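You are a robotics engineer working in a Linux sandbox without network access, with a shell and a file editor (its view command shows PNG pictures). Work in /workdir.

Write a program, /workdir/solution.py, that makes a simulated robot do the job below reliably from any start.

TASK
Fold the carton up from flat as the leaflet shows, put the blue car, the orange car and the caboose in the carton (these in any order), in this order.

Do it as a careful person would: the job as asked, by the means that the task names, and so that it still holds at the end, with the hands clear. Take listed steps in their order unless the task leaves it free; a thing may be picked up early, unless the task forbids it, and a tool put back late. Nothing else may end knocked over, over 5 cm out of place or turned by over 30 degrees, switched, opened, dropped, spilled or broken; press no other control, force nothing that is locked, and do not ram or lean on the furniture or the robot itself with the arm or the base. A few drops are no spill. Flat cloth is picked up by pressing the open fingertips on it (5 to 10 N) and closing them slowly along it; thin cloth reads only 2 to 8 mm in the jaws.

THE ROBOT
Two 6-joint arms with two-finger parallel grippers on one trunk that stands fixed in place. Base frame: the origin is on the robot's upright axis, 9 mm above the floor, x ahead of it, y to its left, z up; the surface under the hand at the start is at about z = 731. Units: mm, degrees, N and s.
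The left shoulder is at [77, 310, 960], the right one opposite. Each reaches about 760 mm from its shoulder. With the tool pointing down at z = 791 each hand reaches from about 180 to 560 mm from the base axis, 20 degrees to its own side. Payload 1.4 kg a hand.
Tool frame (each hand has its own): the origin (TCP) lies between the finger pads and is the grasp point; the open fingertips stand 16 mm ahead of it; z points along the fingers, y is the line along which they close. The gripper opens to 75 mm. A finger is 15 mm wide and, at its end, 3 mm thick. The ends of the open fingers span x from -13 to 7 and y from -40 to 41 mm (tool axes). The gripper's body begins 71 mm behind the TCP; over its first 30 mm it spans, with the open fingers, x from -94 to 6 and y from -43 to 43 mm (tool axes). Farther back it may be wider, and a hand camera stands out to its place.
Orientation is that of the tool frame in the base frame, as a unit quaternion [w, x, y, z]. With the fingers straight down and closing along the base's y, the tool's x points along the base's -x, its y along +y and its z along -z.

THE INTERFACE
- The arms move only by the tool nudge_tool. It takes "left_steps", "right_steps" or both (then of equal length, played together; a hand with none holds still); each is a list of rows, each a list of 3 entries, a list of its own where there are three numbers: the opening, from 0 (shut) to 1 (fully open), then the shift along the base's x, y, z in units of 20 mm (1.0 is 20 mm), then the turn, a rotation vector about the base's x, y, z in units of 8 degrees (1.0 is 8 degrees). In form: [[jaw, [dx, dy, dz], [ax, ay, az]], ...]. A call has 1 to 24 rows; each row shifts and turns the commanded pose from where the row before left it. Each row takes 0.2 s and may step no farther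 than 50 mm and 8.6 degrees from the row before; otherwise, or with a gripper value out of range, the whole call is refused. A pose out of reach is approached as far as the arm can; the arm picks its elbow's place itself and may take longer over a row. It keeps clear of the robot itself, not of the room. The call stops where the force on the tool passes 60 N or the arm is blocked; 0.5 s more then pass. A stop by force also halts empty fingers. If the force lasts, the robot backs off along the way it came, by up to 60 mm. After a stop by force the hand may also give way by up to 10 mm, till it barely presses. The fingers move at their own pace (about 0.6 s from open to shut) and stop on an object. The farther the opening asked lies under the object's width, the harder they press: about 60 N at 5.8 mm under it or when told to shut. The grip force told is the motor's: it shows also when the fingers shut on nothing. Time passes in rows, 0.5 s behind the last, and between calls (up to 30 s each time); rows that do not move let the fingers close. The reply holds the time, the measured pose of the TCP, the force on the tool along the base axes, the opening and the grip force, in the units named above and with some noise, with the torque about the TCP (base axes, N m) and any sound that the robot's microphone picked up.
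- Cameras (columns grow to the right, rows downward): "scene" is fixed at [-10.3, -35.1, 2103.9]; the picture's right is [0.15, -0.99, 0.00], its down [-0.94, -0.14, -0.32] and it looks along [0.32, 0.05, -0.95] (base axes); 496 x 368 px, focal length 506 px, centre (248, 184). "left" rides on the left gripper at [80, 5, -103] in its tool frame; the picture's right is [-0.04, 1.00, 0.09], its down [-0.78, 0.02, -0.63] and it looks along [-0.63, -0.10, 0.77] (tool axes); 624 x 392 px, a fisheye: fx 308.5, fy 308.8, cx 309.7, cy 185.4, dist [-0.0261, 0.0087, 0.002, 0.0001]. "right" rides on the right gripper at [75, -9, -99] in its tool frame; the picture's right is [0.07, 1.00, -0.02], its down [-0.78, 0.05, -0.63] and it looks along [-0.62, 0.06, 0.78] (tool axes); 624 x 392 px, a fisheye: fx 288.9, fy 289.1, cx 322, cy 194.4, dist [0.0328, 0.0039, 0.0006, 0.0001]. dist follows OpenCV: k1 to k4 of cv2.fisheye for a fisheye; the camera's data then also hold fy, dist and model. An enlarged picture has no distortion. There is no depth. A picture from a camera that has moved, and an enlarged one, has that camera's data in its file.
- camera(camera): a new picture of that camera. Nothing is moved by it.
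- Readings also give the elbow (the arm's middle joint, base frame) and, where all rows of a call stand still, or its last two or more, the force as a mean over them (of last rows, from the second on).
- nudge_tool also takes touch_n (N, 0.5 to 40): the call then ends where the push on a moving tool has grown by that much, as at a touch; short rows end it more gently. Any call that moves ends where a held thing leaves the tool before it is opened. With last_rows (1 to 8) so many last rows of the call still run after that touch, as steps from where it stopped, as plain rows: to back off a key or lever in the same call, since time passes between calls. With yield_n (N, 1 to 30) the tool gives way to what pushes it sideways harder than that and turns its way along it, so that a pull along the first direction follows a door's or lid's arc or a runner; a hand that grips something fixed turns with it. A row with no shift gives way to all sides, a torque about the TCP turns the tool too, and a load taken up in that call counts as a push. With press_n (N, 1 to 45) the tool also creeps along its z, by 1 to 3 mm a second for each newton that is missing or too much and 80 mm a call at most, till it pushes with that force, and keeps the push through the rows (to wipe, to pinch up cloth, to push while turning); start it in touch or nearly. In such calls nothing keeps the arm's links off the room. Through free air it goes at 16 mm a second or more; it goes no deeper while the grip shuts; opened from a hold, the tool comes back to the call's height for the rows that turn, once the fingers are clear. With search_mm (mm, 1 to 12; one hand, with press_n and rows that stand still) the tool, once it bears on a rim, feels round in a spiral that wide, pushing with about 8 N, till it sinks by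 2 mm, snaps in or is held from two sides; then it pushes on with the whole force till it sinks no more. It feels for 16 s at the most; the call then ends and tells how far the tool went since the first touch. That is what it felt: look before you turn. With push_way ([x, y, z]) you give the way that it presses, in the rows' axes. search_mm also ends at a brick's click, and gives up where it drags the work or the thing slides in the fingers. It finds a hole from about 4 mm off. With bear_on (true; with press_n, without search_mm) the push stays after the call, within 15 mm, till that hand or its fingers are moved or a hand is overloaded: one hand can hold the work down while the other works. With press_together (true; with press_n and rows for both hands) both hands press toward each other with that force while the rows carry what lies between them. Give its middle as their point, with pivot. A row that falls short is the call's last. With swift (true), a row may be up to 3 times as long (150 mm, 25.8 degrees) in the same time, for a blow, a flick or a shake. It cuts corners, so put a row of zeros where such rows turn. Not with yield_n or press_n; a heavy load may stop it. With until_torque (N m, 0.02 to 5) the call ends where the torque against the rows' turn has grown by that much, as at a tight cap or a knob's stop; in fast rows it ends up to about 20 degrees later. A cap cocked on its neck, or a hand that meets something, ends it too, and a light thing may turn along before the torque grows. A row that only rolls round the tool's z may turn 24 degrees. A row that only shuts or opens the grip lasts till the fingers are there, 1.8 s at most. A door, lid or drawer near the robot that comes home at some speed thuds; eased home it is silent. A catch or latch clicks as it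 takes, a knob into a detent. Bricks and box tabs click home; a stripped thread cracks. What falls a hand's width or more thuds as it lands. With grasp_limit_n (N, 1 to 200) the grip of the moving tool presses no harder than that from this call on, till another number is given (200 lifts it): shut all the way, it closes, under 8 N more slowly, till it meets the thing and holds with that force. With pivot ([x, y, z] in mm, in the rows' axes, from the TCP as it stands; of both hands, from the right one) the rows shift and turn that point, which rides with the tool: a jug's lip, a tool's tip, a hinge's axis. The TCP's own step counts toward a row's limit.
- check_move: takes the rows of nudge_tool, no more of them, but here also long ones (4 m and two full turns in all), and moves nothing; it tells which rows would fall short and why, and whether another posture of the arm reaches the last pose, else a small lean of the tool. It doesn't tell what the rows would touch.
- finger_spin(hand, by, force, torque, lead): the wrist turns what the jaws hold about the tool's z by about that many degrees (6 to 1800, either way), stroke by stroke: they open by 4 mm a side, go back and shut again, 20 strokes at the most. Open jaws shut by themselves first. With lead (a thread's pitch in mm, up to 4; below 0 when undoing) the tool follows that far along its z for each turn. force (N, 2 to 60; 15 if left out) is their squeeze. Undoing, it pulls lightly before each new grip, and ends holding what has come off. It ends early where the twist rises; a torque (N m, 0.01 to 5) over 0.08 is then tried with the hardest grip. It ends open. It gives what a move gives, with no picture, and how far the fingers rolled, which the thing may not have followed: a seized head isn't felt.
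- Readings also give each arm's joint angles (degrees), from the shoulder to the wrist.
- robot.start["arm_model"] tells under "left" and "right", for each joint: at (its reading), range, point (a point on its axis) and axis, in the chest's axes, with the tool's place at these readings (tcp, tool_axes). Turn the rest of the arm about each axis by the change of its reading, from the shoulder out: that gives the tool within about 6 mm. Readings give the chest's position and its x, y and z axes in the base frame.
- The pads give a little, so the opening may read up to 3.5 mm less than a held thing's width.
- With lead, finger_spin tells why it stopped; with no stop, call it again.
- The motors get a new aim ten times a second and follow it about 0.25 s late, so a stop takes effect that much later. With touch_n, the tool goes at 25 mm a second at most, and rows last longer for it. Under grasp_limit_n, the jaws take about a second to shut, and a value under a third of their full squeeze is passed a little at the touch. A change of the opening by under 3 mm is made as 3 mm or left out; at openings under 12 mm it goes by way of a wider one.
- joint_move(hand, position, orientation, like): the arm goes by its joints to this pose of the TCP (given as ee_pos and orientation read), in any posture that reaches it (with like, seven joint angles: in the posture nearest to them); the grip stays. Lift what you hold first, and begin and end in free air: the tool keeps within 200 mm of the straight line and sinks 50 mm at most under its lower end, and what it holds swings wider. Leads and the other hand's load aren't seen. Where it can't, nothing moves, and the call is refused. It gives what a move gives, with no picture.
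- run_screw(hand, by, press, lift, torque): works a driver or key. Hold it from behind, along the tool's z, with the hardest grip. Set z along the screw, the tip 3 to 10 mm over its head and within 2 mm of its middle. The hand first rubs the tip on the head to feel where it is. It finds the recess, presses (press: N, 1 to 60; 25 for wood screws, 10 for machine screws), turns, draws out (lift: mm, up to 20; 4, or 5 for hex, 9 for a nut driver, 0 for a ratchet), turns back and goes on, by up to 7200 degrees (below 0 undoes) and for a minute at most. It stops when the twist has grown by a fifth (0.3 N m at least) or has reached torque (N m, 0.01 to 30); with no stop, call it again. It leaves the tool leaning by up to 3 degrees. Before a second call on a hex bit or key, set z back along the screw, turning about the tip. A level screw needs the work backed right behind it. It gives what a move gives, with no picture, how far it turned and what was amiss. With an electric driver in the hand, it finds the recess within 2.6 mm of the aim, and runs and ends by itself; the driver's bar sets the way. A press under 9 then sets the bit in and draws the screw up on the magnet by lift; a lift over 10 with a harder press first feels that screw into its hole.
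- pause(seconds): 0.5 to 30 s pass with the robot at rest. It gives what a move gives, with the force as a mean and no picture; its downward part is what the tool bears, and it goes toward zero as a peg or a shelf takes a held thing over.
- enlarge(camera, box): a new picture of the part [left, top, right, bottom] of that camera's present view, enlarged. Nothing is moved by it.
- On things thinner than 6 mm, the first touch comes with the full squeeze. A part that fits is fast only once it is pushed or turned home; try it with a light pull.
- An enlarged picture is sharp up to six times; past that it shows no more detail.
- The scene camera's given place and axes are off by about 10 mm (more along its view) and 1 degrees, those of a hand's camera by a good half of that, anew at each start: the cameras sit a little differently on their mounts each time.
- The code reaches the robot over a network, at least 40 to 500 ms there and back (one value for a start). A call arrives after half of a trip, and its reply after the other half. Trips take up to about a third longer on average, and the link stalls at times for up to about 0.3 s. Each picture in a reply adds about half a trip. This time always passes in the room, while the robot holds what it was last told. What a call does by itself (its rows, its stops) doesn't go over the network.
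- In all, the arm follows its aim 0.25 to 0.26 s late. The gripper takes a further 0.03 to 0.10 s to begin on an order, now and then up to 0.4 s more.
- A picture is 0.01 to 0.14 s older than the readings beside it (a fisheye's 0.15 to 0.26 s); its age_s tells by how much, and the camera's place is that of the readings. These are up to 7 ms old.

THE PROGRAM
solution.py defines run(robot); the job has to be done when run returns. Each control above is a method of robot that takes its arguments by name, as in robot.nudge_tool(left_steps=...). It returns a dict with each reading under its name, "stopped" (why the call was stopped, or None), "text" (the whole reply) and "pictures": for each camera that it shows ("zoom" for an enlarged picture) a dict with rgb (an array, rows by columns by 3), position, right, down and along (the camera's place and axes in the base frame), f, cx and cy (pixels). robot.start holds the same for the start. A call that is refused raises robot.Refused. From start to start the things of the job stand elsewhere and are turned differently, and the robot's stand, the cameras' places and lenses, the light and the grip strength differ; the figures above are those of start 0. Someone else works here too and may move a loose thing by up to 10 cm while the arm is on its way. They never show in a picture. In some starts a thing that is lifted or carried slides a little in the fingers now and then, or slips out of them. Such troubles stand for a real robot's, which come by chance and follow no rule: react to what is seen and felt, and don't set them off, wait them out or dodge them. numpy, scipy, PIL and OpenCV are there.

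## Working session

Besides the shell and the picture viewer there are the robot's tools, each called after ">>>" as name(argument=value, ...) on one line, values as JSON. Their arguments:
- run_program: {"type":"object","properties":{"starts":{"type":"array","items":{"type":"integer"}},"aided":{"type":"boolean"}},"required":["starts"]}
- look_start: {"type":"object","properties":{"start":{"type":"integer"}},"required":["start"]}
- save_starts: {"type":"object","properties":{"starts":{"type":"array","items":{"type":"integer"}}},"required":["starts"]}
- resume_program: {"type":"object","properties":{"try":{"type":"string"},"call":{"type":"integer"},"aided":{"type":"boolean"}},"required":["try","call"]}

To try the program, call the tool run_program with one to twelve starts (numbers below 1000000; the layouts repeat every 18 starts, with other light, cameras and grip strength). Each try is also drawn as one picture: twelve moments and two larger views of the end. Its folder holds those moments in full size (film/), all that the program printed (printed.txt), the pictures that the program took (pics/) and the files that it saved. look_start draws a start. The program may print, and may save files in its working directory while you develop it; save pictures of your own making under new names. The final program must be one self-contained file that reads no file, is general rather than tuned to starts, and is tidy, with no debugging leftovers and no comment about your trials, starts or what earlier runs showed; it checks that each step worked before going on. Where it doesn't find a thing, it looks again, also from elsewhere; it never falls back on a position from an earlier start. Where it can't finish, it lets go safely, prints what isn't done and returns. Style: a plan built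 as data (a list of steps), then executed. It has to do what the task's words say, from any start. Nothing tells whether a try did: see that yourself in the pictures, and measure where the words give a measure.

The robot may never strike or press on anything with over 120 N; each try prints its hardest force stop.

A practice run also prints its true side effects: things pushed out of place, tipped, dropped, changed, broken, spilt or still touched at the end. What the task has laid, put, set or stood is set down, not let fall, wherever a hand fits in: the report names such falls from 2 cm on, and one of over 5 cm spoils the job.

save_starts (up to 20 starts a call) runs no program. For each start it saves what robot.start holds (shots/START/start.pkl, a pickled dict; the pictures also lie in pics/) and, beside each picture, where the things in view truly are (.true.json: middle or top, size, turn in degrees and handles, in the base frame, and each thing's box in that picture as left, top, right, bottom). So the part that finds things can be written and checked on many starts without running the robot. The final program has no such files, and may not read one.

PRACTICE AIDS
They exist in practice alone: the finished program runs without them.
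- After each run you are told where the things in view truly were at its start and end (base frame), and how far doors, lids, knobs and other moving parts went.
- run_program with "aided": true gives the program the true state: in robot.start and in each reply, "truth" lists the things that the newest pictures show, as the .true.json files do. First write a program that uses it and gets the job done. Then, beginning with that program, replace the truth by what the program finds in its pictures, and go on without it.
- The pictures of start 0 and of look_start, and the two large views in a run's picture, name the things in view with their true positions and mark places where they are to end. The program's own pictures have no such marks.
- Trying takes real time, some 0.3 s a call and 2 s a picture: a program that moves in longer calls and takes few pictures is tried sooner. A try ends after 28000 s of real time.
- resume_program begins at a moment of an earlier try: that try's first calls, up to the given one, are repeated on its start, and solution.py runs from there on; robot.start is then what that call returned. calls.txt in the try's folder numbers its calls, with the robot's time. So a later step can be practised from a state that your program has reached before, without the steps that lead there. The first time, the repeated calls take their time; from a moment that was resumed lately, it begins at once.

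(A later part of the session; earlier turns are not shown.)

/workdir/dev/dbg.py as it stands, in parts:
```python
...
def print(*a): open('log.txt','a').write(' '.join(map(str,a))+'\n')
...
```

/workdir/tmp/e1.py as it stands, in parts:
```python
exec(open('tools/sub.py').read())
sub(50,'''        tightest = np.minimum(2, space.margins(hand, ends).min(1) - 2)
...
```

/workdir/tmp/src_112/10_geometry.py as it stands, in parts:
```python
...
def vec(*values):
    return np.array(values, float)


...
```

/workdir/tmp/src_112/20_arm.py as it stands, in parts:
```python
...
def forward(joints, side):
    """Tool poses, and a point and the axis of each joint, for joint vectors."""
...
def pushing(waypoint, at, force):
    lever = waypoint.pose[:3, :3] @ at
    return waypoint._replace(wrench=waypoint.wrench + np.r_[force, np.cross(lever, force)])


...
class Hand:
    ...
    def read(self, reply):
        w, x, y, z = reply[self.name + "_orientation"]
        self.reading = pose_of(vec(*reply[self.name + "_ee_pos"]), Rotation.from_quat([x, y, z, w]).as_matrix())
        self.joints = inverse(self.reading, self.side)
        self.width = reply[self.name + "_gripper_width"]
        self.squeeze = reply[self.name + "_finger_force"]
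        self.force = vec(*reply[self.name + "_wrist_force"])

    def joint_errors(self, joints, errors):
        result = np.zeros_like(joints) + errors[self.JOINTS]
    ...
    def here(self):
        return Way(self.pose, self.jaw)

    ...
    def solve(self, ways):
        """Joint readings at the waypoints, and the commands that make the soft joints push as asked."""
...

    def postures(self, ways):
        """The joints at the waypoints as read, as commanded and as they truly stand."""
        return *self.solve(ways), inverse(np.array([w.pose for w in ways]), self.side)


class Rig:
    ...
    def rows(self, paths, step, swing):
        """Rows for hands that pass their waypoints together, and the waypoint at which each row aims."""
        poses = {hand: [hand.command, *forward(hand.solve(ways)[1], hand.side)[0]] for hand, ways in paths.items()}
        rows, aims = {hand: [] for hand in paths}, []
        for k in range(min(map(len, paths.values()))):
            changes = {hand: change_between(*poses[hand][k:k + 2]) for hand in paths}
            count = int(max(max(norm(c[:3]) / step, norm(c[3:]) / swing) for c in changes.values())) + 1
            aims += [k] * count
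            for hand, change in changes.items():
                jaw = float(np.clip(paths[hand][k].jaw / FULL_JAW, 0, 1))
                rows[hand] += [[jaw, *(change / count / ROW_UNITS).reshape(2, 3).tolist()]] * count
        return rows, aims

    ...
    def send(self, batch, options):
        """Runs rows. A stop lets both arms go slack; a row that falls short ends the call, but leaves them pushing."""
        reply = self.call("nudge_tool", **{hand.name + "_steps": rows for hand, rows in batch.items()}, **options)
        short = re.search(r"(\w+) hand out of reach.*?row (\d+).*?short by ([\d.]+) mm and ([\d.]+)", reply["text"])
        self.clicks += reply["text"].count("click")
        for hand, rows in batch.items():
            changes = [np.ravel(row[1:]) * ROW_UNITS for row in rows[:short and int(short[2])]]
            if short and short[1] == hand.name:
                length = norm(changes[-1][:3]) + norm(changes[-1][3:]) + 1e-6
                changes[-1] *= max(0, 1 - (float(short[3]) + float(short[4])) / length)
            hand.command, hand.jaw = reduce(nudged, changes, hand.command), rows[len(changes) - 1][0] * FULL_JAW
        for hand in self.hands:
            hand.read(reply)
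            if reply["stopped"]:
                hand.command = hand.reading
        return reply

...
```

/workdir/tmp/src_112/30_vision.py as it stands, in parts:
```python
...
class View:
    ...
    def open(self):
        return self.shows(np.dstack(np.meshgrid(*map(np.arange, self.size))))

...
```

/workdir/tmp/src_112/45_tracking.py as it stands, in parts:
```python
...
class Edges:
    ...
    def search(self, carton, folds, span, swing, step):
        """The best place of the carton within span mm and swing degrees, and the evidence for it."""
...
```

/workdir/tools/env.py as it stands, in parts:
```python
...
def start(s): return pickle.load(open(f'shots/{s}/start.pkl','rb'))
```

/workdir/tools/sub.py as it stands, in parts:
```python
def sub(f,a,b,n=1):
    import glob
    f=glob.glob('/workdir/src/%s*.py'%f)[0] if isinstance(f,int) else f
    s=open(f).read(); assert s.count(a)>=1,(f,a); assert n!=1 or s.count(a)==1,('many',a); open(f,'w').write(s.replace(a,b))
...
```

```bash
cd /workdir; cat src/70_folding.py
```

```text
# ---------------------------------------------------------------- folding

HOLD_FORCE, WIPE_FORCE = 40.0, 48.0
CARD_GRIP, FULL_GRIP = 30.0, 50.0
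FLAT, LIFTED = 7.0, 18.0
PINCH_SPAN = 68.0
# The opening, the inward tilt and the outer fingertip's height while the jaws close a side wall.
CLOSING = np.repeat([(35, 0, 23), (35, 6, 14), (31, 8, 15), (26, 8, 15), (20, 6, 16), (14, 3, 17), (7.5, 0, 19)], 3, 0)
EASY = 26.0


def pad(rotation, jaw, inner):
    """The lowest point of the pad that lies towards (inner = 1) or away from (-1) the frame's +x."""
    return TIP + vec(-5.5 * np.tanh(8 * rotation[2, 0]), inner * np.sign(rotation[0, 1]) * jaw / 2, 0)


def across_crease(yaw, lean, tilt=0.0):
    """Jaws closing along the frame's x, leaning along the crease, the hand tilted inwards over it."""
    return turn(Y, tilt) @ turn(X, lean) @ downward(yaw)


def ray(angle):
    """Along a panel that has been folded this far, in the frame that faces it."""
    return vec(-cos(angle), 0, sin(angle))


def flap_edge(y, upright, roll):
    """The side flap's free edge, with the outer wall so far up and the inner wall so far rolled."""
    return (vec(-SIDE_HINGE, y, CARD / 2) + WALL_HEIGHT * ray(upright) + (INNER_HINGE - TOP_HINGE) * ray(upright + roll / 2)
            + (SIDE_EDGE - INNER_HINGE) * ray(upright + roll) - CARD / 2 * ray(upright + roll + 90))


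def on_flap(frame, y, rotation, shape, jaw, inner, depth):
    """A fingertip pushing the side flap on, so far below the flap's edge."""
    heading, steepest = sum(shape), np.degrees(np.arctan2(-rotation[2, 2], rotation[0, 2]))
    push = np.interp(heading, (0, 40, 90, 160, 225, 245), (0.5, 1.5, 2.2, 3.2, 3.2, 0))
    force = push * ray(np.interp(heading, (0, 90, 160, 225, 270), (90, 180, 230, 285, 360)))
    force -= np.interp(heading, (20, 60), (1.5, 0)) * ray(shape[0] + shape[1] / 2)
    at = pad(rotation, jaw + np.interp(heading, (90, 180), (10, 0)) * (inner > 0), inner)
    return way(frame, flap_edge(y, *shape) - depth * ray(max(heading, steepest)), rotation, jaw, at, force)


def on_wall(frame, y, rotation, angle, effort, last_jaw=34):
    """The outer pad carrying a wall round its crease; at first it lifts the edge by friction."""
    steepest = np.degrees(np.arctan2(-rotation[2, 2], rotation[0, 2]))
    jaw, depth = np.interp(angle, (30, 90), (FULL_JAW, last_jaw)), np.interp(angle, (35, 75), (11, 14))
    point = vec(-WALL_HINGE - CARD / 2 * sin(angle), y, CARD / 2) + WALL_HEIGHT * ray(angle) - depth * ray(max(angle, steepest))
    bend = np.interp(angle, (20, 45, 90, 150), (0, 3.5, 6.5, 9))
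    force = bend * ray(angle + 90) - np.interp(angle, (20, 60), (5, 1)) * ray(angle)
    return way(frame, point, rotation, jaw, pad(rotation, jaw, -1), effort * force)


def splinted(frame, y, yaw, lean, upright, heading, jaw, push):
    """The jaws round the side flap down to just past its top crease, so that only this crease can bend."""
    rotation = across_crease(yaw, lean, heading - 90)
    point = vec(-SIDE_HINGE, y, CARD / 2) + (WALL_HEIGHT - 5) * ray(upright)
    return way(frame, point, rotation, jaw, pad(rotation, 0, 1), push * ray(upright + 90))


def run_up(frame, first, gap, height=35):
    """Comes down outside an edge, so as to meet it from the side."""
    outside = shifted(first, -gap * frame[:3, 0])
    return [shifted(outside, height * Z - 8 * frame[:3, 0]), outside]


def astride(frame, y, yaw, lean, slant, jaw, height, behind=0.0, force=(0, 0, 0)):
    """The jaws round the top of a side wall, with the outer fingertip at this height and so far behind the wall."""
    rotation = across_crease(yaw, lean, slant)
    return way(frame, vec(-SIDE_HINGE - 0.5 - behind, y, height), rotation, jaw, pad(rotation, jaw, -1), force)


def over_the_ears(frame, y, yaw, lean, tilt, spare=0.0):
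    """The inner fingertip holds the inner wall just above the ears; with no opening to spare, the other keeps the outer wall up."""
    height = np.interp(tilt, (-38, -22), (50, 54)) + spare * sin(tilt)
    return astride(frame, y, yaw, lean, tilt, 42 + spare, height, spare * cos(tilt), (3, 0, -3))


def ploughing(frame, y, rotation, angle, jaw, inner):
    """A fingertip under the outer wall, which it has raised to this angle."""
    point = vec(-SIDE_HINGE, y, CARD / 2) + 52 * ray(angle) + 4.5 * ray(angle - 90)
    push = np.interp(angle, (18, 28, 38, 48, 58), (0, 4, 5, 5, 4))
    return way(frame, point, rotation, jaw, pad(rotation, jaw, inner), push * ray(angle + 90))


def mounting_flap(frame, y, yaw, lean, tilt):
    """The inner finger ploughs the outer wall upright and rides over its top onto the inner wall; the other comes down behind."""
    rotation = across_crease(yaw, lean, tilt / 2)
    ways = [ploughing(frame, y, rotation, angle, 14, 1) for angle in range(18, 59, 10)]
    outside = shifted(ways[0], -75 * frame[:3, 0] + 10 * Z)
    ways += [on_flap(frame, y, rotation, shape, jaw, 1, depth) for *shape, jaw, depth in (
        (68, 46, 14, 58), (80, 50, 14, 47), (90, 54, 40, 37), (90, 56, 75, 35))]
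    return [shifted(outside, 45 * Z), outside, *ways, *[over_the_ears(frame, y, yaw, lean, tilt, spare) for spare in (33, 22, 11, 0)]]


def catching_flap(frame, y, yaw, lean, tilt, upright):
    """The open jaws come down round a flap that has sprung back curled, and the outer pad stands it up."""
    as_wall, ways = frame @ pose_of((WALL_HINGE - SIDE_HINGE) * X), []
    for angle in [*np.linspace(max(18, upright - 5), 84, 7), 92, 100, 100, 100]:
        rotation = across_crease(yaw, lean, np.interp(angle, (50, 90), (tilt / 2, tilt)))
        ways.append(ploughing(frame, y, rotation, angle, FULL_JAW, -1) if angle < 41 else on_wall(as_wall, y, rotation, angle, 1, FULL_JAW))
    return run_up(frame, ways[0], np.interp(upright, (20, 46), (22, 9)), 60) + ways


def rolling_down(frame, y, yaw, lean, tilt):
    """The inner finger rolls the inner wall down into the carton, at first from near the top crease so that this one yields."""
    stages = [((tilt - 18) / 2, 30, 43, 0, (2, 0, -5)), (-14, 46, 33, 3, (1, 0, -3)), (-8, 39, 26, 4, (0, 0, -3))]
    return [over_the_ears(frame, y, yaw, lean, tilt)] * 2 + [astride(frame, y, yaw, lean, *stage) for stage in stages]


def closing_up(frame, y, yaw, lean):
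    """The jaws close the doubled wall, rocking back on its top to lift the tabs over the floor; at last they bear down."""
    ways = [astride(frame, y, yaw, lean, slant, jaw, height, 45 * sin(slant)) for jaw, slant, height in CLOSING]
    return ways + [pushing(shifted(ways[-1], -12 * Z), TIP, -WIPE_FORCE * Z)]


def awkwardness(carton):
    """Grows as the carton lies farther from square in front of the robot."""
    return abs(carton[0, 3] - 395) / 8 + abs(carton[1, 3]) / 16 + abs(yaw_of(carton)) / 3


class Moves:
    """Works out the ways in which the hands could bend each crease, best first."""

    def __init__(self, rig, space):
        self.rig, self.space = rig, space

    def stances(self, places, tilts):
        """Hands, places along a crease and turns of the tool to choose from."""
        return product(self.rig.hands, places, (90, -90), range(-40, 41, 10), tilts)

    def pinches(self, wall):
        """The open fingers stand astride a flat wall, from its edge to past its crease, and tilt."""
        space, options = self.space, []
        frame = space.carton @ facing(wall)
        for hand, y, yaw, lean, angle in self.stances(range(-90, 91, 30), (32, 36)):
            rotation = across_crease(yaw, lean, -2.5 if space.folds[wall] < FLAT else 0.5)
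            pin, point = pad(rotation, FULL_JAW, 1), vec(PINCH_SPAN - WALL_EDGE, y, CARD)
            landed = way(frame, point, rotation, FULL_JAW, pin)
            tilted = way(frame, point, turn(Y, angle) @ rotation, FULL_JAW, pin, -HOLD_FORCE * Z)
            rim = BOARD_HALF[0] - abs(within(space.board, carry(frame, vec(-WALL_EDGE, y, 0)))[0])
            cost = abs(lean) / 2 + abs(y) / 15 + np.interp(rim, (-25, -8, 8, 18), (15, 60, 60, 0)) + 36 - angle
            options.append(Option(cost, hand, [shifted(landed, 30 * Z), landed, tilted, shifted(tilted, 37 * Z)], angle))
        return [best(space.rank(options, space.standing(with_ears(wall))))]

    def wall_sweeps(self, wall):
        """A pad takes the lifted edge and sweeps the wall far past upright, since it springs back."""
        space, options = self.space, []
        frame = space.carton @ facing(wall)
        for hand, y, yaw, lean, tilt in self.stances((-90, -60, -30, 0, 30, 60, 90), (-20, -10, -3)):
            start = max(14, 20 + tilt, space.folds[wall] - 12)
            stages = [(angle, 1) for angle in np.r_[start, np.linspace(start, 152, 13), 152]] + [(125, 0), (95, 0), (60, 0)]
            ways = [on_wall(frame, y, across_crease(yaw, lean, np.interp(angle, (40, 90), (tilt, tilt / 2))), angle, effort)
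                    for angle, effort in stages]
            ways = run_up(frame, ways[0], 12) + ways + [shifted(ways[-1], 35 * Z)]
            options.append(Option(abs(lean) / 2 + (tilt + 20) / 2 + abs(y) / 20, hand, ways))
        moving = [rim_points(with_ears(wall), {**space.folds, wall: angle}) for angle in range(105, 151, 15)]
        return self.with_pin(space.rank(options, space.standing(with_ears(wall))), moving)

    def wall_raisings(self, wall):
        sweep = self.wall_sweeps(wall)
        return sweep if self.space.folds[wall] >= LIFTED else [max(*self.pinches(wall), sweep[0], key=cost_of)]

    def ear_sweeps(self, ear, farthest=158):
        """The shut fingers sweep an ear in and on, so that it springs back to nearly square."""
        space, wall, options = self.space, Panel("wall", ear.x, 0), []
        start, leaning, touch = space.folds[ear], min(space.folds[wall], 70), vec(ear.x * 118, ear.y * 153, CARD / 2)
        angles = np.r_[max(start - 25, -3), np.linspace(start, farthest, 11), 115, 80, 50]
        stages = [{ear: angle, wall: np.interp(angle, (100, farthest), (leaning, 54))} for angle in angles]
        plates = [space.carton @ panel_pose(ear, folds) for folds in stages]
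        pushes = [0] + [crease_torque(angle, start, 56) / 46 + 0.5 for angle in angles[1:-3]] + [0] * 3
        ridges = np.vstack([along(tip, root, 2) for tip, root in FINGER_RIDGES])
        ridges = np.vstack([ridges, ridges * (1, -1, 1)]) - TIP
        for yaw, ahead, left in product(range(-120, 121, 30), (-20, -10, 0, 12, 24, 36), (-24, -12, 0, 12, 24)):
            rotation = space.carton[:3, :3] @ downward(yaw, ahead, left)
            ways, overhang = [], []
            for plate, push in zip(plates, pushes):
                local = plate[:3, :3].T @ rotation
                finger = ridges @ local.T
                lead = finger[finger[:, 0] * ear.x < 20, 2].max()
                ways.append(way(plate, touch - (lead + CARD / 2) * Z, local, 0, force=push * Z))
                overhang.append(lead)
            ways[0] = shifted(ways[0], 18 * cos(angles[0]) * ear.x * space.carton[:3, 0])
            lifts = [max(0, 9 - within(space.carton, carry(w.pose, TIP))[2]) for w in ways]
            ways = [w._replace(pose=shifted(w, lift * Z).pose) for w, lift in zip(ways, lifts)]
            ways = [shifted(ways[0], 45 * Z), *ways, shifted(ways[-1], 35 * Z)]
            cost = np.hypot(ahead, left) / 3 + max(overhang[4:]) / 2 + overhang[-4]
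            options += [Option(cost, hand, ways) for hand in self.rig.hands]
        moving = [rim_points([ear], folds) for folds in stages[-8:-3:2]]
        return self.with_pin(space.rank(options, space.standing([ear]), enough=8), moving)

    def side_sweeps(self, outer):
        """A pad takes the side flap's lifted edge and raises the flap as a whole.

        The jaws then break the top crease, which would otherwise stay stiff and keep the tabs
        out of their slots, and stand the outer wall upright.
        """
        space, flap, options = self.space, side_flap(outer), []
        frame = space.carton @ facing(outer)
        for hand, y, yaw, lean, tilt in self.stances((-10, 0, 10), (-30, -20)):
            rotation = across_crease(yaw, lean, tilt)
            ways = [on_flap(frame, y, rotation, shape, jaw, -1, depth) for *shape, jaw, depth in (
                *[(7, 4, 75, 15)] * 2, (14, 12, 75, 15), (22, 20, 75, 15), (30, 28, 70, 15), (42, 28, 60, 15),
                (55, 24, 48, 16), (70, 24, 40, 19), *[(90, 24, 40, 22)] * 2)]
            around = splinted(frame, y, yaw, lean, 58, 90 + tilt, 70, 0)
            ways += [shifted(around, -42 * around.pose[:3, 2]), around]
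            ways += [splinted(frame, y, yaw, lean, *stage) for stage in (
                (70, 70, 40, 1), *[(70, 70, 0, 0)] * 5, (58, 80, 0, -4), (45, 90, 0, -7), (30, 100, 0, -7),
                (15, 108, 0, -8), *[(8, 116, 0, -8)] * 2, (45, 100, 0, 0), (75, 98, 0, 3), (91, 96, 0, 4),
                (70, 85, 0, 1), (48, 78, 0, 0), (48, 78, 30, 0))]
            ways = run_up(frame, ways[0], 16) + ways + [shifted(ways[-1], -80 * ways[-1].pose[:3, 2])]
            options.append(Option(abs(lean) + (tilt + 30) + abs(y) / 6, hand, ways))
        moving = [rim_points(flap, dict(zip(flap, (92, 5))))]
        return self.team(space.rank(options, space.standing(whole_side(outer))), partial(self.clamps, walls=WALLS, moving=moving))

    def rolls(self, inner):
        """One finger rolls the inner wall over and down, and the other backs the outer wall.

        The ear of a wall that leans out would prop the inner wall up, so the other hand holds
        one wall upright till the inner wall lies over its ear, and then the other wall.
        """
        space, flap, options = self.space, side_flap(inner), []
        frame, (upright, curl) = space.carton @ facing(inner), map(space.folds.get, flap)
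        for hand, *stance in self.stances((-25, 0, 25), (-38, -30, -22)):
            over = catching_flap(frame, *stance, upright) if curl > CURLED else mounting_flap(frame, *stance)
            y, _, lean, tilt = stance
            cost = abs(lean) / 2 + tilt + 38 + abs(y) / 5 + 4 * (curl > CURLED) * max(0, 98 - curl + tilt)
            options.append(Option(cost, hand, over + rolling_down(frame, *stance) + closing_up(frame, *stance[:3]), len(over)))
        moving = [rim_points(flap, dict(zip(flap, (95, roll)))) for roll in range(40, 160, 20)]
        ranked = space.rank(options, space.standing(whole_side(inner)), enough=8)
        leaning = [wall for wall in WALLS if space.folds[wall] < 80]
        if leaning and curl < CURLED:
            return self.team(ranked, *[partial(self.clamps, walls=[wall], moving=moving) for wall in WALLS])
        if leaning or upright < 20:
            return self.team(ranked, partial(self.clamps, walls=leaning or WALLS, moving=moving))
        return self.with_pin(ranked, moving)

    def straddles(self, inner):
        """The fingers come astride a side wall that is rolled in, but whose tabs haven't found their slots."""
        frame, options = self.space.carton @ facing(inner), []
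        for hand, y, yaw, lean, _ in self.stances((-25, 0, 25), [0]):
< truncated lines 241-326 >
...ween(place, other.choice) * (1, 1, 0, 0, 0, 3)) > 30]
            if not places or (hauls and best(hauls).cost < EASY - 8):
                break
            place = places[0].choice
            try:
                haul = self.haul(place, grips)
            except NoRoom:
                continue
            space.move_carton(place)
            hauls.append(haul._replace(cost=self.effort(plan, panel) + awkwardness(place) - awkwardness(here)))
            space.move_carton(here)
        return best(hauls) if hauls and best(hauls).cost < effort - 8 else None

    def with_pin(self, options, moving):
        return self.team(options, partial(self.pins, moving=moving))

    def team(self, options, *kinds):
        """The best of the options that leaves the other hand room for a hold of each kind, and those holds."""
        holds, teams = {}, []
        for work in options[:60]:
            if teams and work.cost > best(teams).cost - 5 * len(kinds):
                break
            if work.hand not in holds:
                holds[work.hand] = [kind(self.rig.other(work.hand)) for kind in kinds]
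            chosen = [partner(work, own) for own in holds[work.hand]]
            if all(chosen):
                teams.append(Option(work.cost + sum(map(cost_of, chosen)), None, None, (work, *chosen)))
        return best(teams).choice


def partner(work, holds):
    """The hold that best keeps out of the working arm's way and keeps the carton from spinning."""
    if not holds:
        return None
    places, forces = np.array([(w.pose[:3, 3], w.wrench[:3]) for w in work.ways]).swapaxes(0, 1)
    levers = places - np.array([hold.ways[-1].pose[None, :3, 3] for hold in holds])
    costs = np.abs(np.cross(levers, forces)[..., 2]).max(1) / 50 + list(map(cost_of, holds))
    balls, fitting = swept(work.hand, work.ways[::-2]), []
    for batch in np.array_split(np.argsort(costs), len(holds) // 30 + 1):
        if fitting and best(fitting).cost < costs[batch[0]]:
            break
        held = swept(holds[0].hand, [holds[k].ways[end] for k in batch for end in (0, -1)])
        gaps = ball_gaps(held, balls).reshape(len(batch), -1).min(1)
        fitting += [holds[k]._replace(cost=costs[k] + max(0, 12 - gap)) for k, gap in zip(batch, gaps) if gap > 0]
    return min(fitting, key=cost_of, default=None)


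class Folder:
    """Bends the carton's creases."""

    def __init__(self, rig, space, mover, eyes):
        self.rig, self.space, self.mover, self.eyes = rig, space, mover, eyes
        self.moves = Moves(rig, space)
        self.clicked, self.deeds = set(), {inner: [] for inner in INNERS}

    def arrive(self, option, held=False, later=()):
        """Goes to an option's first waypoint, and moves the option to where that hand then sees the carton."""
        hand = option.hand
        self.mover.travel(hand, [*option.ways, *later], other_stays=held)
        correction = self.eyes.apparent_carton(hand, held) @ np.linalg.inv(self.space.carton)
        ways = [w._replace(pose=correction @ w.pose) for w in option.ways]
        self.rig.settle(hand, ways[0])
        return option._replace(ways=ways)

    def bear_down(self, hand, force, at=TIP):
        """Presses from where the fingers have come to rest, till they sink no further; gives that place of rest."""
        for _ in range(5):
            rest, height = hand.here, hand.reading[2, 3]
            self.rig.move(hand, pushing(rest, at, -force * Z), step=8)
            if height - hand.reading[2, 3] < 0.4 * (height - hand.command[2, 3]):
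                break
        return rest

    def prise(self, wall):
        """One fingertip pins the floor while the other squeezes the wall's edge, and the hand tilts."""
        rig, flat = self.rig, self.space.folds[wall] < FLAT
        _, hand, (_, landed, tilted, clear), angle = self.arrive(*self.moves.pinches(wall))
        frame, shut = self.space.carton @ facing(wall), PINCH_SPAN - 21

        def pressing(waypoint, hook_force, shove, eased=0.0):
            rotation = frame[:3, :3].T @ waypoint.pose[:3, :3]
            pinned = pushing(waypoint._replace(jaw=shut), pad(rotation, PINCH_SPAN, 1), shove * frame[:3, 0] + (eased - HOLD_FORCE) * Z)
            return pushing(pinned, pad(rotation, PINCH_SPAN, -1), hook_force * Z)

        rig.move(hand, landed, step=6)
        bearing = TIP if flat else pad(frame[:3, :3].T @ landed.pose[:3, :3], FULL_JAW, 1)
        self.bear_down(hand, 22, bearing)
        astride = shifted(hand.here, 3 * frame[:3, 0])
        closing = [pressing(astride, hook_force * flat, 4) for hook_force in (-5, -5, -4, -3, -2, -2)]
        rig.move(hand, closing[0]._replace(jaw=FULL_JAW), *closing[1:], grasp_limit_n=10)
        DBG('close', hand, frame, -1)
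        rotation = frame[:3, :3].T @ hand.pose[:3, :3]
        pin = pad(rotation, hand.width + 3, 1)
        pivot, eased = within(frame, carry(hand.pose, pin)), 0.0
        for tilts in np.split(np.r_[1, np.linspace(3, angle, 7)], (4, 6)):
            eased += max(0, hand.force[2] - HOLD_FORCE)
            rig.move(hand, *[pressing(way(frame, pivot, turn(Y, tilt) @ rotation, shut, pin), 3, 10 * sin(tilt), eased) for tilt in tilts])
        DBG('tilt', hand, frame, -1)
        if shut + 2 < hand.width < FULL_JAW - 3:
            self.space.folds[wall] = sprung_back(self.space.folds[wall] + angle - 2)
        free = shifted(tilted, 7 * Z)
        rig.move(hand, free._replace(jaw=shut), free, free, clear, grasp_limit_n=10)
        DBG('rel', hand, frame, -1)

    def take_hold(self, hold):
        """Lands the holding hand and presses; gives the hold as it was taken."""
        hand, force = hold.hand, -hold.ways[-1].wrench[2]
        self.rig.move(hand, *hold.ways[1:-1], pushing(hold.ways[-2], TIP, -10 * Z), step=10, grasp_limit_n=CARD_GRIP)
        rest = self.bear_down(hand, force)
        DBG('hold', hand, self.space.carton, 0, hold.ways[-1])
        if hold.choice:
            self.space.folds[hold.choice] = UPRIGHT
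        return hold._replace(ways=hold.ways[:-1] + [rest, pushing(rest, TIP, -force * Z)])

    def let_go(self, hold):
        loose = shifted(hold.ways[-3], 8 * Z)
        self.rig.move(hold.hand, hold.ways[-2], loose, loose._replace(jaw=hold.ways[0].jaw), hold.ways[0], step=20)

    def against(self, hold, worker, ways, squeeze=CARD_GRIP):
        """Plays the worker's waypoints while the holder pushes the other way."""
        counter = [pushing(hold.ways[-1], TIP, -0.7 * w.wrench[:3] * (1, 1, 0)) for w in ways]
        for a, b in SPLIT(ways):
            self.rig.play({worker: ways[a:b], hold.hand: counter[a:b]}, step=9, grasp_limit_n=squeeze)
            DBG('w%d' % b, worker, self.space.carton, 0, ways[b - 1])

    def take_places(self, work, hold):
        """One hand takes its hold, and the other comes to the start of its work."""
        hold = self.take_hold(self.arrive(hold))
        return self.arrive(work, held=True), hold

    def sweep(self, work, hold):
        work, hold = self.take_places(work, hold)
        self.against(hold, work.hand, work.ways)
        self.let_go(hold)

    def shift_carton(self, haul):
        """Takes the carton by a wall and slides it to another place on the board."""
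        rig, hand = self.rig, haul.hand
        grip = self.arrive(haul.choice, later=haul.ways)
        rig.move(hand, *grip.ways[1:-2], *[grip.ways[-3]._replace(jaw=0)] * 4, step=10, grasp_limit_n=CARD_GRIP)
        DBG('grip', hand, self.space.carton, 0, grip.ways[-3])
        *path, free, clear = haul.ways
        rig.move(hand, *path, *[shifted(path[-1], -5 * Z)] * 2, step=10, swing=3)
        self.space.move_carton(path[-1].pose @ np.linalg.inv(path[0].pose) @ self.space.carton)
        DBG('haul', hand, self.space.carton, 0, path[-1])
        rig.move(hand, *[shifted(free, 20 * grip.choice.x * self.space.carton[:3, 0])] * 3, clear, step=20)

    def raise_wall(self, wall):
        if self.space.folds[wall] < LIFTED:
            return self.prise(wall)
        self.sweep(*self.moves.wall_sweeps(wall))
        self.space.folds.update(zip(with_ears(wall), (sprung_back(145), -5, -5)))

    def tuck_ear(self, ear):
        self.sweep(*self.moves.ear_sweeps(ear))
        self.space.folds.update({ear: sprung_back(158), Panel("wall", ear.x, 0): 62})

    def get_under(self, outer, work, hold):
        """If the side wall lies flat, the holding hand tips the carton up till the other's fingertip is under it."""
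        rig, gripped, flat = self.rig, hold.ways[-3]._replace(jaw=0), self.space.folds[outer] < 20
        if flat:
            rig.move(hold.hand, *[gripped] * 4, shifted(gripped, 42 * Z), step=10, grasp_limit_n=CARD_GRIP)
        DBG('hoist', hold.hand, self.space.carton, 0)
        rig.move(work.hand, *work.ways[1:3], step=9)
        DBG('under', work.hand, self.space.carton, 0, work.ways[2])
        if flat:
            rig.move(hold.hand, gripped, hold.ways[-1], step=10)
        DBG('down', hold.hand, self.space.carton, 0)

    def raise_side(self, outer):
        work, hold = self.take_places(*self.moves.side_sweeps(outer))
        self.get_under(outer, work, hold)
        self.against(hold, work.hand, work.ways[3:])
        self.let_go(hold)
        self.space.folds.update(zip(side_flap(outer), (sprung_back(105), 25)))

    def roll_side(self, inner):
        work, hold, *further = self.moves.rolls(inner)
        work, hold = self.take_places(work, hold)
        self.get_under(side_flap(inner)[0], work, hold)
        self.against(hold, work.hand, work.ways[3:work.choice])
        self.space.folds.update(zip(whole_side(inner), (90, max(62, self.space.folds[inner]), 90, 90)))
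        for second in further:
            self.let_go(hold)
            hold = self.take_hold(self.arrive(second, held=True))
        *over, down, farther, farthest = work.ways[work.choice:-len(CLOSING) - 1]
        self.against(hold, work.hand, over)
        if work.hand.squeeze > 14 and work.hand.width > 52:
            raise Trouble("the inner wall doesn't tip over")
        self.against(hold, work.hand, [down, farther, farthest])
        if work.hand.pose[2, 3] > work.hand.goal.pose[2, 3] + 14:
            raise Trouble("something props the inner wall up")
        self.space.folds[inner] = 180
        self.seat_tabs(work, hold)

    def reseat_tabs(self, inner):
        work, hold = self.take_places(*self.moves.straddles(inner))
        self.against(hold, work.hand, work.ways[1:2])
        self.seat_tabs(work, hold)

    def wipe_down(self, hand, hold, squeeze):
        """Pushes the shut jaws down a wall, harder each time, till the tabs click; tells whether the pads have slid.

        Rocking the jaws in the wall's plane, where there is room, keeps the pads from sticking.
        """
        rig, start, height, clicks = self.rig, hand.goal, hand.pose[2, 3], self.rig.clicks

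        def rocked(angle):
            return pushing(rest._replace(pose=rest.pose @ pose_of(np.zeros(3), turn(Y, angle))), TIP, -WIPE_FORCE * Z)

        def room(waypoint):
            return min(self.space.margins(hand, [waypoint]).min(), gap_between(swept(hand, [waypoint]), swept(hold.hand, hold.ways[-1:])))

        with suppress(Trouble):
            for _ in range(3):
                rest, push = self.bear_down(hand, WIPE_FORCE), hand.force[2]
                DBG('seat', hand, self.space.carton, 0, start)
                if rig.clicks == clicks:
                    rig.move(hand, *[max(rocked(-8), rocked(8), key=room), rocked(0)] * 2, swing=2.5)
                    DBG('rock', hand, self.space.carton, 0, start)
                if rig.clicks > clicks or push > WIPE_FORCE - 6:
                    break
        self.against(hold, hand, [shifted(start, min(0, hand.pose[2, 3] + 8 - start.pose[2, 3]) * Z)] * 3, squeeze)
        DBG('ease', hand, self.space.carton, 0, start)
        return hand.pose[2, 3] < height - 9

    def seat_tabs(self, work, hold):
        """Closes the doubled wall and wipes the inner wall down, in a grip that is as firm as will still let the pads slide."""
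        rig, hand, closing, clicks = self.rig, work.hand, work.ways[-len(CLOSING) - 1:-1], self.rig.clicks
        for first in (0, 12, 9, 12, 6):
            self.against(hold, hand, closing[first:] + closing[-3:], FULL_GRIP)
            if hand.width < 11 and hand.squeeze < 18:
                break
        if hand.width > 13:
            raise Trouble("the side wall doesn't close")
        slid = self.wipe_down(hand, hold, FULL_GRIP)
        for _ in range(2):
            if rig.clicks == clicks:
                squeeze = float(np.clip(hand.squeeze * (1.7 if slid else 0.6), 8, 36))
                self.against(hold, hand, closing[12:] + [closing[-1]._replace(jaw=0)] * 6, squeeze)
                slid = self.wipe_down(hand, hold, squeeze)
        loose = hand.goal._replace(jaw=22)
        rig.move(hand, loose, loose, shifted(loose, 75 * Z), step=15)
        DBG('off', hand, self.space.carton, 0)
        self.let_go(hold)

    def press_home(self, inner):
        """Presses a side wall's top down level; fingers that slide off it land again a little more to the other side."""
        across, aside = self.space.carton[:3, 1], 0.0
        for _ in range(3):
            _, hand, ways, _ = self.arrive(*self.moves.presses(inner))
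            above, on_top = (shifted(w, aside * across) for w in ways[:2])
            self.rig.move(hand, on_top, pushing(on_top, TIP, -10 * Z), step=6)
            DBG('land', hand, self.space.carton, 0)
            self.bear_down(hand, HOLD_FORCE)
            DBG('top', hand, self.space.carton, 0)
            astray = hand.pose[:3, 3] - on_top.pose[:3, 3]
            self.rig.move(hand, on_top, above, step=12)
            if astray[2] > -22:
                return
            aside -= 4 * np.sign(astray @ across)

    def next_locking(self, inner):
        """What a side wall needs next to get locked: the moves for it, and the deed."""
        if not is_rolled(inner, self.space.folds):
            return self.moves.rolls, self.roll_side
        if self.deeds[inner][-1:] == [self.press_home]:
            return self.moves.straddles, self.reseat_tabs
        return self.moves.presses, self.press_home

    def lockings(self, inner):
        return self.next_locking(inner)[0](inner)

    def lock_side(self, inner):
        deed, clicks = self.next_locking(inner)[1], self.rig.clicks
        if deed == self.roll_side:
            self.deeds[inner].clear()
        try:
            deed(inner)
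        finally:
            self.clicked |= {inner} if self.rig.clicks > clicks else set()
        self.deeds[inner].append(deed)

    def lockedness(self, inner):
        """1 for a side that is rolled in and pressed home, and has clicked or stays shut after all that can be done."""
        presses = self.deeds[inner].count(self.press_home)
        return is_rolled(inner, self.space.folds) * (2 + min(presses, 1) + (inner in self.clicked or presses > 2)) / 4
```

```bash
cd /workdir; ls runs/112_start148 | head -20; grep -n -E "^ *(70[0-3]|759|760)\b" runs/112_start148/calls.txt | cut -c1-900; sed -n '/class Spy/,/^def /p' dev/dbg.py; grep -n "CURLED" src/*.py | head -3
```

```text
calls.txt
film
film.png
log.txt
pics
printed.txt
solution.py
state_106.pkl
state_128.pkl
state_150.pkl
state_173.pkl
state_191.pkl
state_212.pkl
state_235.pkl
state_260.pkl
state_284.pkl
state_301.pkl
state_327.pkl
state_353.pkl
state_370.pkl
700:700 1455.4 s nudge_tool
701:701 1457.6 s nudge_tool
702:702 1460.3 s nudge_tool
703:703 1461.3 s nudge_tool
759:759 1609.4 s nudge_tool
760:760 1613.0 s nudge_tool
class Spy:
    def __init__(s,r): s.r=r; s.start=r.start; s.Refused=r.Refused; s.T={}; s.n=0; s.note(r.start); s.seen=set(); s.pics=[]; s.t=0
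    def note(s,r):
        for t in r.get('truth',[]): s.T[t['name']]=t
        s.t=r.get('time_s',0) or getattr(s,'t',0)
    def __getattr__(s,k):
        def f(**kw):
            r=getattr(s.r,k)(**kw); s.note(r); s.n+=1
            if k=='nudge_tool':
                for l in r['text'].split('\n'):
                    if not l.startswith(('time_s','head pan','stops so far','left_','right_','chest','left joints allow','right joints allow','hardest')): print('  !',s.n,l[:170])
            if k=='check_move' and 'fall short' in r['text']:
                G['short']=G.get('short',0)+1
                if G['short'] in (1,2,9,30): print('  !',s.n,'CHECK',len(list(kw.values())[0]),list(kw)[0][0],r['text'][-420:].replace('\n',' '))
            if k=='nudge_tool': G['short']=0
            if k in('camera','enlarge') and 'space' in G:
                rig,space=G['rig'],G['space']
                pickle.dump(dict(n=s.n,cam=kw['camera'],pic=list(r['pictures'].values())[0],T=s.T,shift=G['shift'],hands=[(h.errors,h.reading,h.width,h.jaw) for h in rig.hands],casts=[h.cast for h in rig.hands],cars={k:tuple(v) for k,v in space.cars.items()},loads=[h.load and tuple(h.load) for h in rig.hands],
                    carton=space.carton,board=space.board,folds={tuple(k):v for k,v in space.folds.items()},tag=G.get('tag')),open('view_%03d.pkl'%s.n,'wb'))
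            return r
        return f
G={}
def tpose(t,top=0): return level_pose(*t['centre'][:2],t['foot_top_z'][top],t['yaw']+90)
src/40_carton.py:8:UPRIGHT, CURLED, ROLLED = 87.0, 60.0, 160.0
src/70_folding.py:224:            over = catching_flap(frame, *stance, upright) if curl > CURLED else mounting_flap(frame, *stance)
src/70_folding.py:226:            cost = abs(lean) / 2 + tilt + 38 + abs(y) / 5 + 4 * (curl > CURLED) * max(0, 98 - curl + tilt)
```

```bash
cd /workdir; cat > solution.py <<'EOF'
def run(robot):
    print(robot.start['text'])
    r=robot.pause(seconds=1)
    print(r['left_ee_pos'],r['left_wrist_force'],r['right_ee_pos'],r['right_wrist_force'])
    r=robot.nudge_tool(left_steps=[[0,[0,0,0],[0,0,0]]]*3)
    print(r['left_ee_pos'],r['left_wrist_force'],r['right_ee_pos'],r['right_wrist_force'])
EOF
```

```text
(no output)
```

>>> resume_program(try="112_start148", call=701)

```text
start 148: the program ran to its end; ended at 1461 s after 2 calls; force stops 0; side effects: stock box is still touched; picture: runs/113_start148/film.png
truly, at the start (base frame, mm): carton middle [268.0, 178.0, 746.0], turned -59.0 degrees; blue car middle [422.0, -67.0, 769.0], turned -108.0 degrees; carton inside top [272.0, 180.0, 747.0], turned -59.0 degrees; orange car middle [394.0, -191.0, 770.0], turned -169.0 degrees; caboose middle [209.0, 483.0, 770.0], turned -151.0 degrees; carton right front ear middle [247.0, -3.0, 746.0], turned to 0.0 degrees (shut 90.0, open 0.0); carton left back ear middle [289.0, 359.0, 746.0], turned to 0.0 degrees (shut 90.0, open 0.0); carton right wall top middle [358.0, 27.0, 746.0], turned to 0.0 degrees (shut 90.0, open 0.0); carton right outer wall middle [341.0, 56.0, 746.0], turned to 0.0 degrees (shut 90.0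, open 0.0); carton right inner wall middle [375.0, -1.0, 746.0], turned to 0.0 degrees (shut 90.0, open 0.0); carton back wall middle [364.0, 235.0, 746.0], turned to -0.0 degrees (shut 90.0, open 0.0); carton left outer wall middle [195.0, 299.0, 746.0], turned to 0.0 degrees (shut 90.0, open 0.0); carton left wall top middle [178.0, 328.0, 746.0], turned to -0.0 degrees (shut 90.0, open 0.0); carton front wall middle [172.0, 120.0, 746.0], turned to 0.0 degrees (shut 90.0, open 0.0); carton left inner wall middle [161.0, 357.0, 746.0], turned to -0.0 degrees (shut 90.0, open 0.0); stock box kit board middle [266.0, 177.0, 740.0], turned -59.0 degrees
truly, at the end (base frame, mm): carton middle [330.0, 172.0, 746.0], turned -94.0 degrees; blue car middle [603.0, -129.0, 760.0], turned -148.0 degrees; carton inside top [334.0, 172.0, 747.0], turned -94.0 degrees; orange car middle [394.0, -191.0, 770.0], turned -169.0 degrees; caboose middle [209.0, 484.0, 770.0], turned -151.0 degrees; carton right inner wall middle [322.0, 68.0, 779.0], turned to 109.1 degrees (shut 90.0, open 0.0); carton right outer wall middle [322.0, 61.0, 776.0], turned to 89.9 degrees (shut 90.0, open 0.0); carton right wall top middle [322.0, 65.0, 808.0], turned to 69.4 degrees (shut 90.0, open 0.0); carton right back ear middle [367.0, 61.0, 775.0], turned to 89.7 degrees (shut 90.0, open 0.0); carton right front ear middle [277.0, 68.0, 776.0], turned to 89.7 degrees (shut 90.0, open 0.0); carton left back ear middle [382.0, 276.0, 775.0], turned to 89.7 degrees (shut 90.0, open 0.0); carton left inner wall middle [337.0, 276.0, 776.0], turned to 87.6 degrees (shut 90.0, open 0.0); carton left outer wall middle [337.0, 283.0, 776.0], turned to 89.5 degrees (shut 90.0, open 0.0); carton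 left wall top middle [337.0, 279.0, 807.0], turned to 91.7 degrees (shut 90.0, open 0.0); carton back wall middle [411.0, 166.0, 776.0], turned to 89.5 degrees (shut 90.0, open 0.0); stock box kit board middle [267.0, 177.0, 740.0], turned -59.0 degrees
truly, parts that move: carton right front ear turns from 90 (shut) to 0 (open) degrees: 0 at the start, -1.5 to 107.3 on the way, 89.7 at the end; carton left back ear turns from 90 (shut) to 0 (open) degrees: 0 at the start, -4.8 to 103.9 on the way, 89.7 at the end; carton right wall top turns from 90 (shut) to 0 (open) degrees: 0 at the start, 0 to 100.1 on the way, 69.4 at the end; carton right outer wall turns from 90 (shut) to 0 (open) degrees: 0 at the start, 0 to 90.5 on the way, 89.9 at the end; carton right inner wall turns from 90 (shut) to 0 (open) degrees: 0 at the start, 0 to 111.4 on the way, 109.1 at the end; carton back wall turns from 90 (shut) to 0 (open) degrees: -0 at the start, -0 to 103 on the way, 89.5 at the end; carton left outer wall turns from 90 (shut) to 0 (open) degrees: 0 at the start, -0.1 to 90.4 on the way, 89.5 at the end; carton left wall top turns from 90 (shut) to 0 (open) degrees: -0 at the start, -0 to 99.3 on the way, 91.7 at the end
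time_s: 1457.6
left_ee_pos: [365.3, 224.5, 762.7]
left_orientation: [0.272, 0.518, 0.807, -0.077]
left_wrist_force: [-5.0, 2.2, 21.6]
left_moment: [0.07, 0.15, -0.03]
left_gripper_width: 0.0
left_finger_force: 32.7
left_joint angles: [9.4, 18.6, 0.0, 145.3, -10.5, 70.0, -51.2]
left_elbow: [162.9, 282.9, 1210.0]
right_ee_pos: [323.9, 72.6, 780.1]
right_orientation: [0.006, 0.031, 0.998, -0.046]
right_wrist_force: [0.1, -1.2, 0.0]
right_moment: [-0.01, 0.03, 0.01]
right_gripper_width: 19.8
right_finger_force: 0.0
right_joint angles: [51.5, 62.0, 0.0, 56.5, 65.3, 93.6, 55.1]
right_elbow: [218.0, -101.7, 1084.0]
left joints allow a turn about the tool's z of: [60.0, -180.0]
right joints allow a turn about the tool's z of: [60.0, -50.0]
chest position: [-0.5, -0.1, 960.1]
chest axes: [[1.0, 0.0, 0.0004], [0.0, 1.0, 0.0001], [-0.0004, -0.0001, 1.0]]
stopped in row 6 (right hand): the held thing left the tool; the commanded pose is now the measured one
[365.4, 224.2, 762.8] [-5.8, 1.4, 22.3] [323.9, 72.6, 780.1] [0.5, -1.4, -0.4]
[365.5, 224.2, 762.8] [-5.0, 1.4, 22.9] [323.9, 72.6, 780.1] [-0.4, -0.5, -0.3]
```

```bash
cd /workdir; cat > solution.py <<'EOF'
def run(robot):
    r=robot.start
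    print(r['left_ee_pos'],r['left_orientation'],r['left_wrist_force'],r['left_moment'],r['left_joint angles'],r['right_ee_pos'],r['right_wrist_force'])
    for k in range(3):
        r=robot.nudge_tool(left_steps=[[0,[0,0,-0.1],[0,0,0]]]+[[0,[0,0,0],[0,0,0]]]*2)
        print(r['left_ee_pos'],r['left_wrist_force'],r['left_moment'],r['left_joint angles'])
EOF
```

```text
(no output)
```

>>> resume_program(try="112_start148", call=700)

```text
start 148: the program ran to its end; ended at 1459 s after 3 calls; force stops 1, the hardest at 75 N; side effects: stock box is still touched; stock box right side is still touched; stock box right inner is still touched; picture: runs/114_start148/film.png
truly, at the start (base frame, mm): carton middle [268.0, 178.0, 746.0], turned -59.0 degrees; blue car middle [422.0, -67.0, 769.0], turned -108.0 degrees; carton inside top [272.0, 180.0, 747.0], turned -59.0 degrees; orange car middle [394.0, -191.0, 770.0], turned -169.0 degrees; caboose middle [209.0, 483.0, 770.0], turned -151.0 degrees; carton right front ear middle [247.0, -3.0, 746.0], turned to 0.0 degrees (shut 90.0, open 0.0); carton left back ear middle [289.0, 359.0, 746.0], turned to 0.0 degrees (shut 90.0, open 0.0); carton right wall top middle [358.0, 27.0, 746.0], turned to 0.0 degrees (shut 90.0, open 0.0); carton right outer wall middle [341.0, 56.0, 746.0], turned to 0.0 degrees (shut 90.0, open 0.0); carton right inner wall middle [375.0, -1.0, 746.0], turned to 0.0 degrees (shut 90.0, open 0.0); carton back wall middle [364.0, 235.0, 746.0], turned to -0.0 degrees (shut 90.0, open 0.0); carton left outer wall middle [195.0, 299.0, 746.0], turned to 0.0 degrees (shut 90.0, open 0.0); carton left wall top middle [178.0, 328.0, 746.0], turned to -0.0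 degrees (shut 90.0, open 0.0); carton front wall middle [172.0, 120.0, 746.0], turned to 0.0 degrees (shut 90.0, open 0.0); carton left inner wall middle [161.0, 357.0, 746.0], turned to -0.0 degrees (shut 90.0, open 0.0); stock box kit board middle [266.0, 177.0, 740.0], turned -59.0 degrees
truly, at the end (base frame, mm): carton middle [329.0, 172.0, 746.0], turned -94.0 degrees; blue car middle [603.0, -129.0, 760.0], turned -148.0 degrees; carton inside top [333.0, 172.0, 747.0], turned -94.0 degrees; orange car middle [394.0, -191.0, 770.0], turned -169.0 degrees; caboose middle [209.0, 484.0, 770.0], turned -151.0 degrees; carton right inner wall middle [322.0, 68.0, 779.0], turned to 111.4 degrees (shut 90.0, open 0.0); carton right outer wall middle [322.0, 61.0, 776.0], turned to 90.0 degrees (shut 90.0, open 0.0); carton right wall top middle [322.0, 65.0, 808.0], turned to 68.6 degrees (shut 90.0, open 0.0); carton right back ear middle [367.0, 61.0, 775.0], turned to 89.7 degrees (shut 90.0, open 0.0); carton right front ear middle [277.0, 68.0, 776.0], turned to 89.7 degrees (shut 90.0, open 0.0); carton left back ear middle [381.0, 276.0, 775.0], turned to 89.7 degrees (shut 90.0, open 0.0); carton left inner wall middle [337.0, 275.0, 776.0], turned to 87.6 degrees (shut 90.0, open 0.0); carton left outer wall middle [337.0, 283.0, 776.0], turned to 89.5 degrees (shut 90.0, open 0.0); carton left wall top middle [337.0, 279.0, 807.0], turned to 91.7 degrees (shut 90.0, open 0.0); carton back wall middle [411.0, 166.0, 776.0], turned to 89.6 degrees (shut 90.0, open 0.0); carton left front ear middle [291.0, 282.0, 776.0], turned to 89.6 degrees (shut 90.0, open 0.0)
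truly, parts that move: carton right front ear turns from 90 (shut) to 0 (open) degrees: 0 at the start, -1.5 to 107.3 on the way, 89.7 at the end; carton left back ear turns from 90 (shut) to 0 (open) degrees: 0 at the start, -4.8 to 103.9 on the way, 89.7 at the end; carton right wall top turns from 90 (shut) to 0 (open) degrees: 0 at the start, 0 to 100.1 on the way, 68.6 at the end; carton right outer wall turns from 90 (shut) to 0 (open) degrees: 0 at the start, 0 to 90.5 on the way, 90 at the end; carton right inner wall turns from 90 (shut) to 0 (open) degrees: 0 at the start, 0 to 111.5 on the way, 111.4 at the end; carton back wall turns from 90 (shut) to 0 (open) degrees: -0 at the start, -0 to 103 on the way, 89.6 at the end; carton left outer wall turns from 90 (shut) to 0 (open) degrees: 0 at the start, -0.1 to 90.4 on the way, 89.5 at the end; carton left wall top turns from 90 (shut) to 0 (open) degrees: -0 at the start, -0 to 99.3 on the way, 91.7 at the end
[356.5, 227.2, 755.9] [0.255, 0.516, 0.814, -0.081] [-2.6, 0.2, 33.8] [-0.14, -0.15, -0.06] [9.4, 19.4, 0.0, 145.6, -9.6, 70.4, -51.0] [323.5, 70.5, 783.9] [6.1, 8.3, 2.4]
[356.3, 227.1, 755.6] [-5.8, 1.5, 41.6] [-0.18, -0.18, -0.11] [9.4, 19.5, 0.0, 145.6, -9.7, 70.4, -51.0]
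[356.2, 227.4, 754.8] [-9.1, 0.8, 50.8] [-0.05, -0.13, -0.05] [9.3, 19.7, 0.0, 145.6, -9.7, 70.4, -51.1]
[364.9, 224.1, 761.8] [-6.1, 4.3, 27.0] [0.03, 0.2, 0.0] [9.3, 18.9, 0.0, 145.3, -10.7, 69.7, -50.9]
```

```bash
cd /workdir; cat > tmp/ed.py <<'EOF'
exec(open('tools/sub.py').read())
sub(20,'''        self.force = vec(*reply[self.name + "_wrist_force"])
''','''        self.force = vec(*reply[self.name + "_wrist_force"])
        self.moment = 1000 * vec(*reply[self.name + "_moment"])
''')
sub(20,'''    def postures(self, ways):''','''    def commands(self, ways):
        return forward(self.solve(ways)[1], self.side)[0]

    def postures(self, ways):''')
sub(20,"[hand.command, *forward(hand.solve(ways)[1], hand.side)[0]]","[hand.command, *hand.commands(ways)]")
sub(20,'''"""Runs rows. A stop lets both arms go slack; a row that falls short ends the call, but leaves them pushing."""''',
'''"""Runs rows and keeps track of the commands. A stop resets those of both arms; the push that is left then tells them."""''')
sub(20,'''            if reply["stopped"]:
                hand.command = hand.reading
''','''            if reply["stopped"]:
                hand.command, = hand.commands([hand.here._replace(wrench=-np.r_[hand.force, hand.moment])])
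''')
EOF
python3 tmp/ed.py
cat > tmp/rollstat.py <<'EOF'
import glob,re
rows=[]
for f in sorted(glob.glob('runs/*/log.txt')):
    n=int(f.split('/')[1][:3])
    if n<78: continue
    L=open(f).read().split('\n'); last=None; cur=None
    for l in L:
        m=re.search(r'LOOK ((?:-?\d+ ){10})err ((?:-?\d+ ){10})',l)
        if m:
            v=list(map(int,m[1].split())); e=list(map(int,m[2].split()))
            if cur and cur['did']:
                k=cur['k']; rows.append((last[0][8+k]-last[1][8+k],last[0][8+k],last[0][6+k],last[0][:6],v[8+k],cur['tr'],f.split('/')[1]))
                cur['did']=0
            last=(v,e)
        m=re.match(r'== inner 0 (-?1)',l)
        if m: cur=dict(k=0 if m[1]=='1' else 1,did=0,tr='')
        elif l.startswith('=='): cur=None
        if cur and ' under ' in l and last: cur['did']=1
        if cur and l.startswith('While'): cur['tr']=l.split(': ',1)[1][:35]
print(len(rows))
import itertools
for r in sorted(rows):
    if r[0]>48 or r[4]<160: print(*r)
EOF
grep -n "LOOK" dev/dbg.py | cut -c1-400; grep -n "^WALLS\|^EARS\|^OUTERS\|^INNERS" src/40_carton.py
```

```text
69:        print(spy.n,'t%.0f r%.0f c%.0f'%(spy.t,time.time()-G['t0'],time.process_time()),'LOOK',I(tf.values()),'err',I([space.folds[k]-tf[k] for k in tf]),'|',I(change_between(t,space.carton)[[0,1,5]]),
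16:WALLS = [Panel("wall", x, 0) for x in (-1, 1)]
17:EARS = [Panel("ear", x, y) for y in (1, -1) for x in (-1, 1)]
18:OUTERS = [Panel("outer", 0, y) for y in (-1, 1)]
19:INNERS = [Panel("inner", 0, y) for y in (1, -1)]
```

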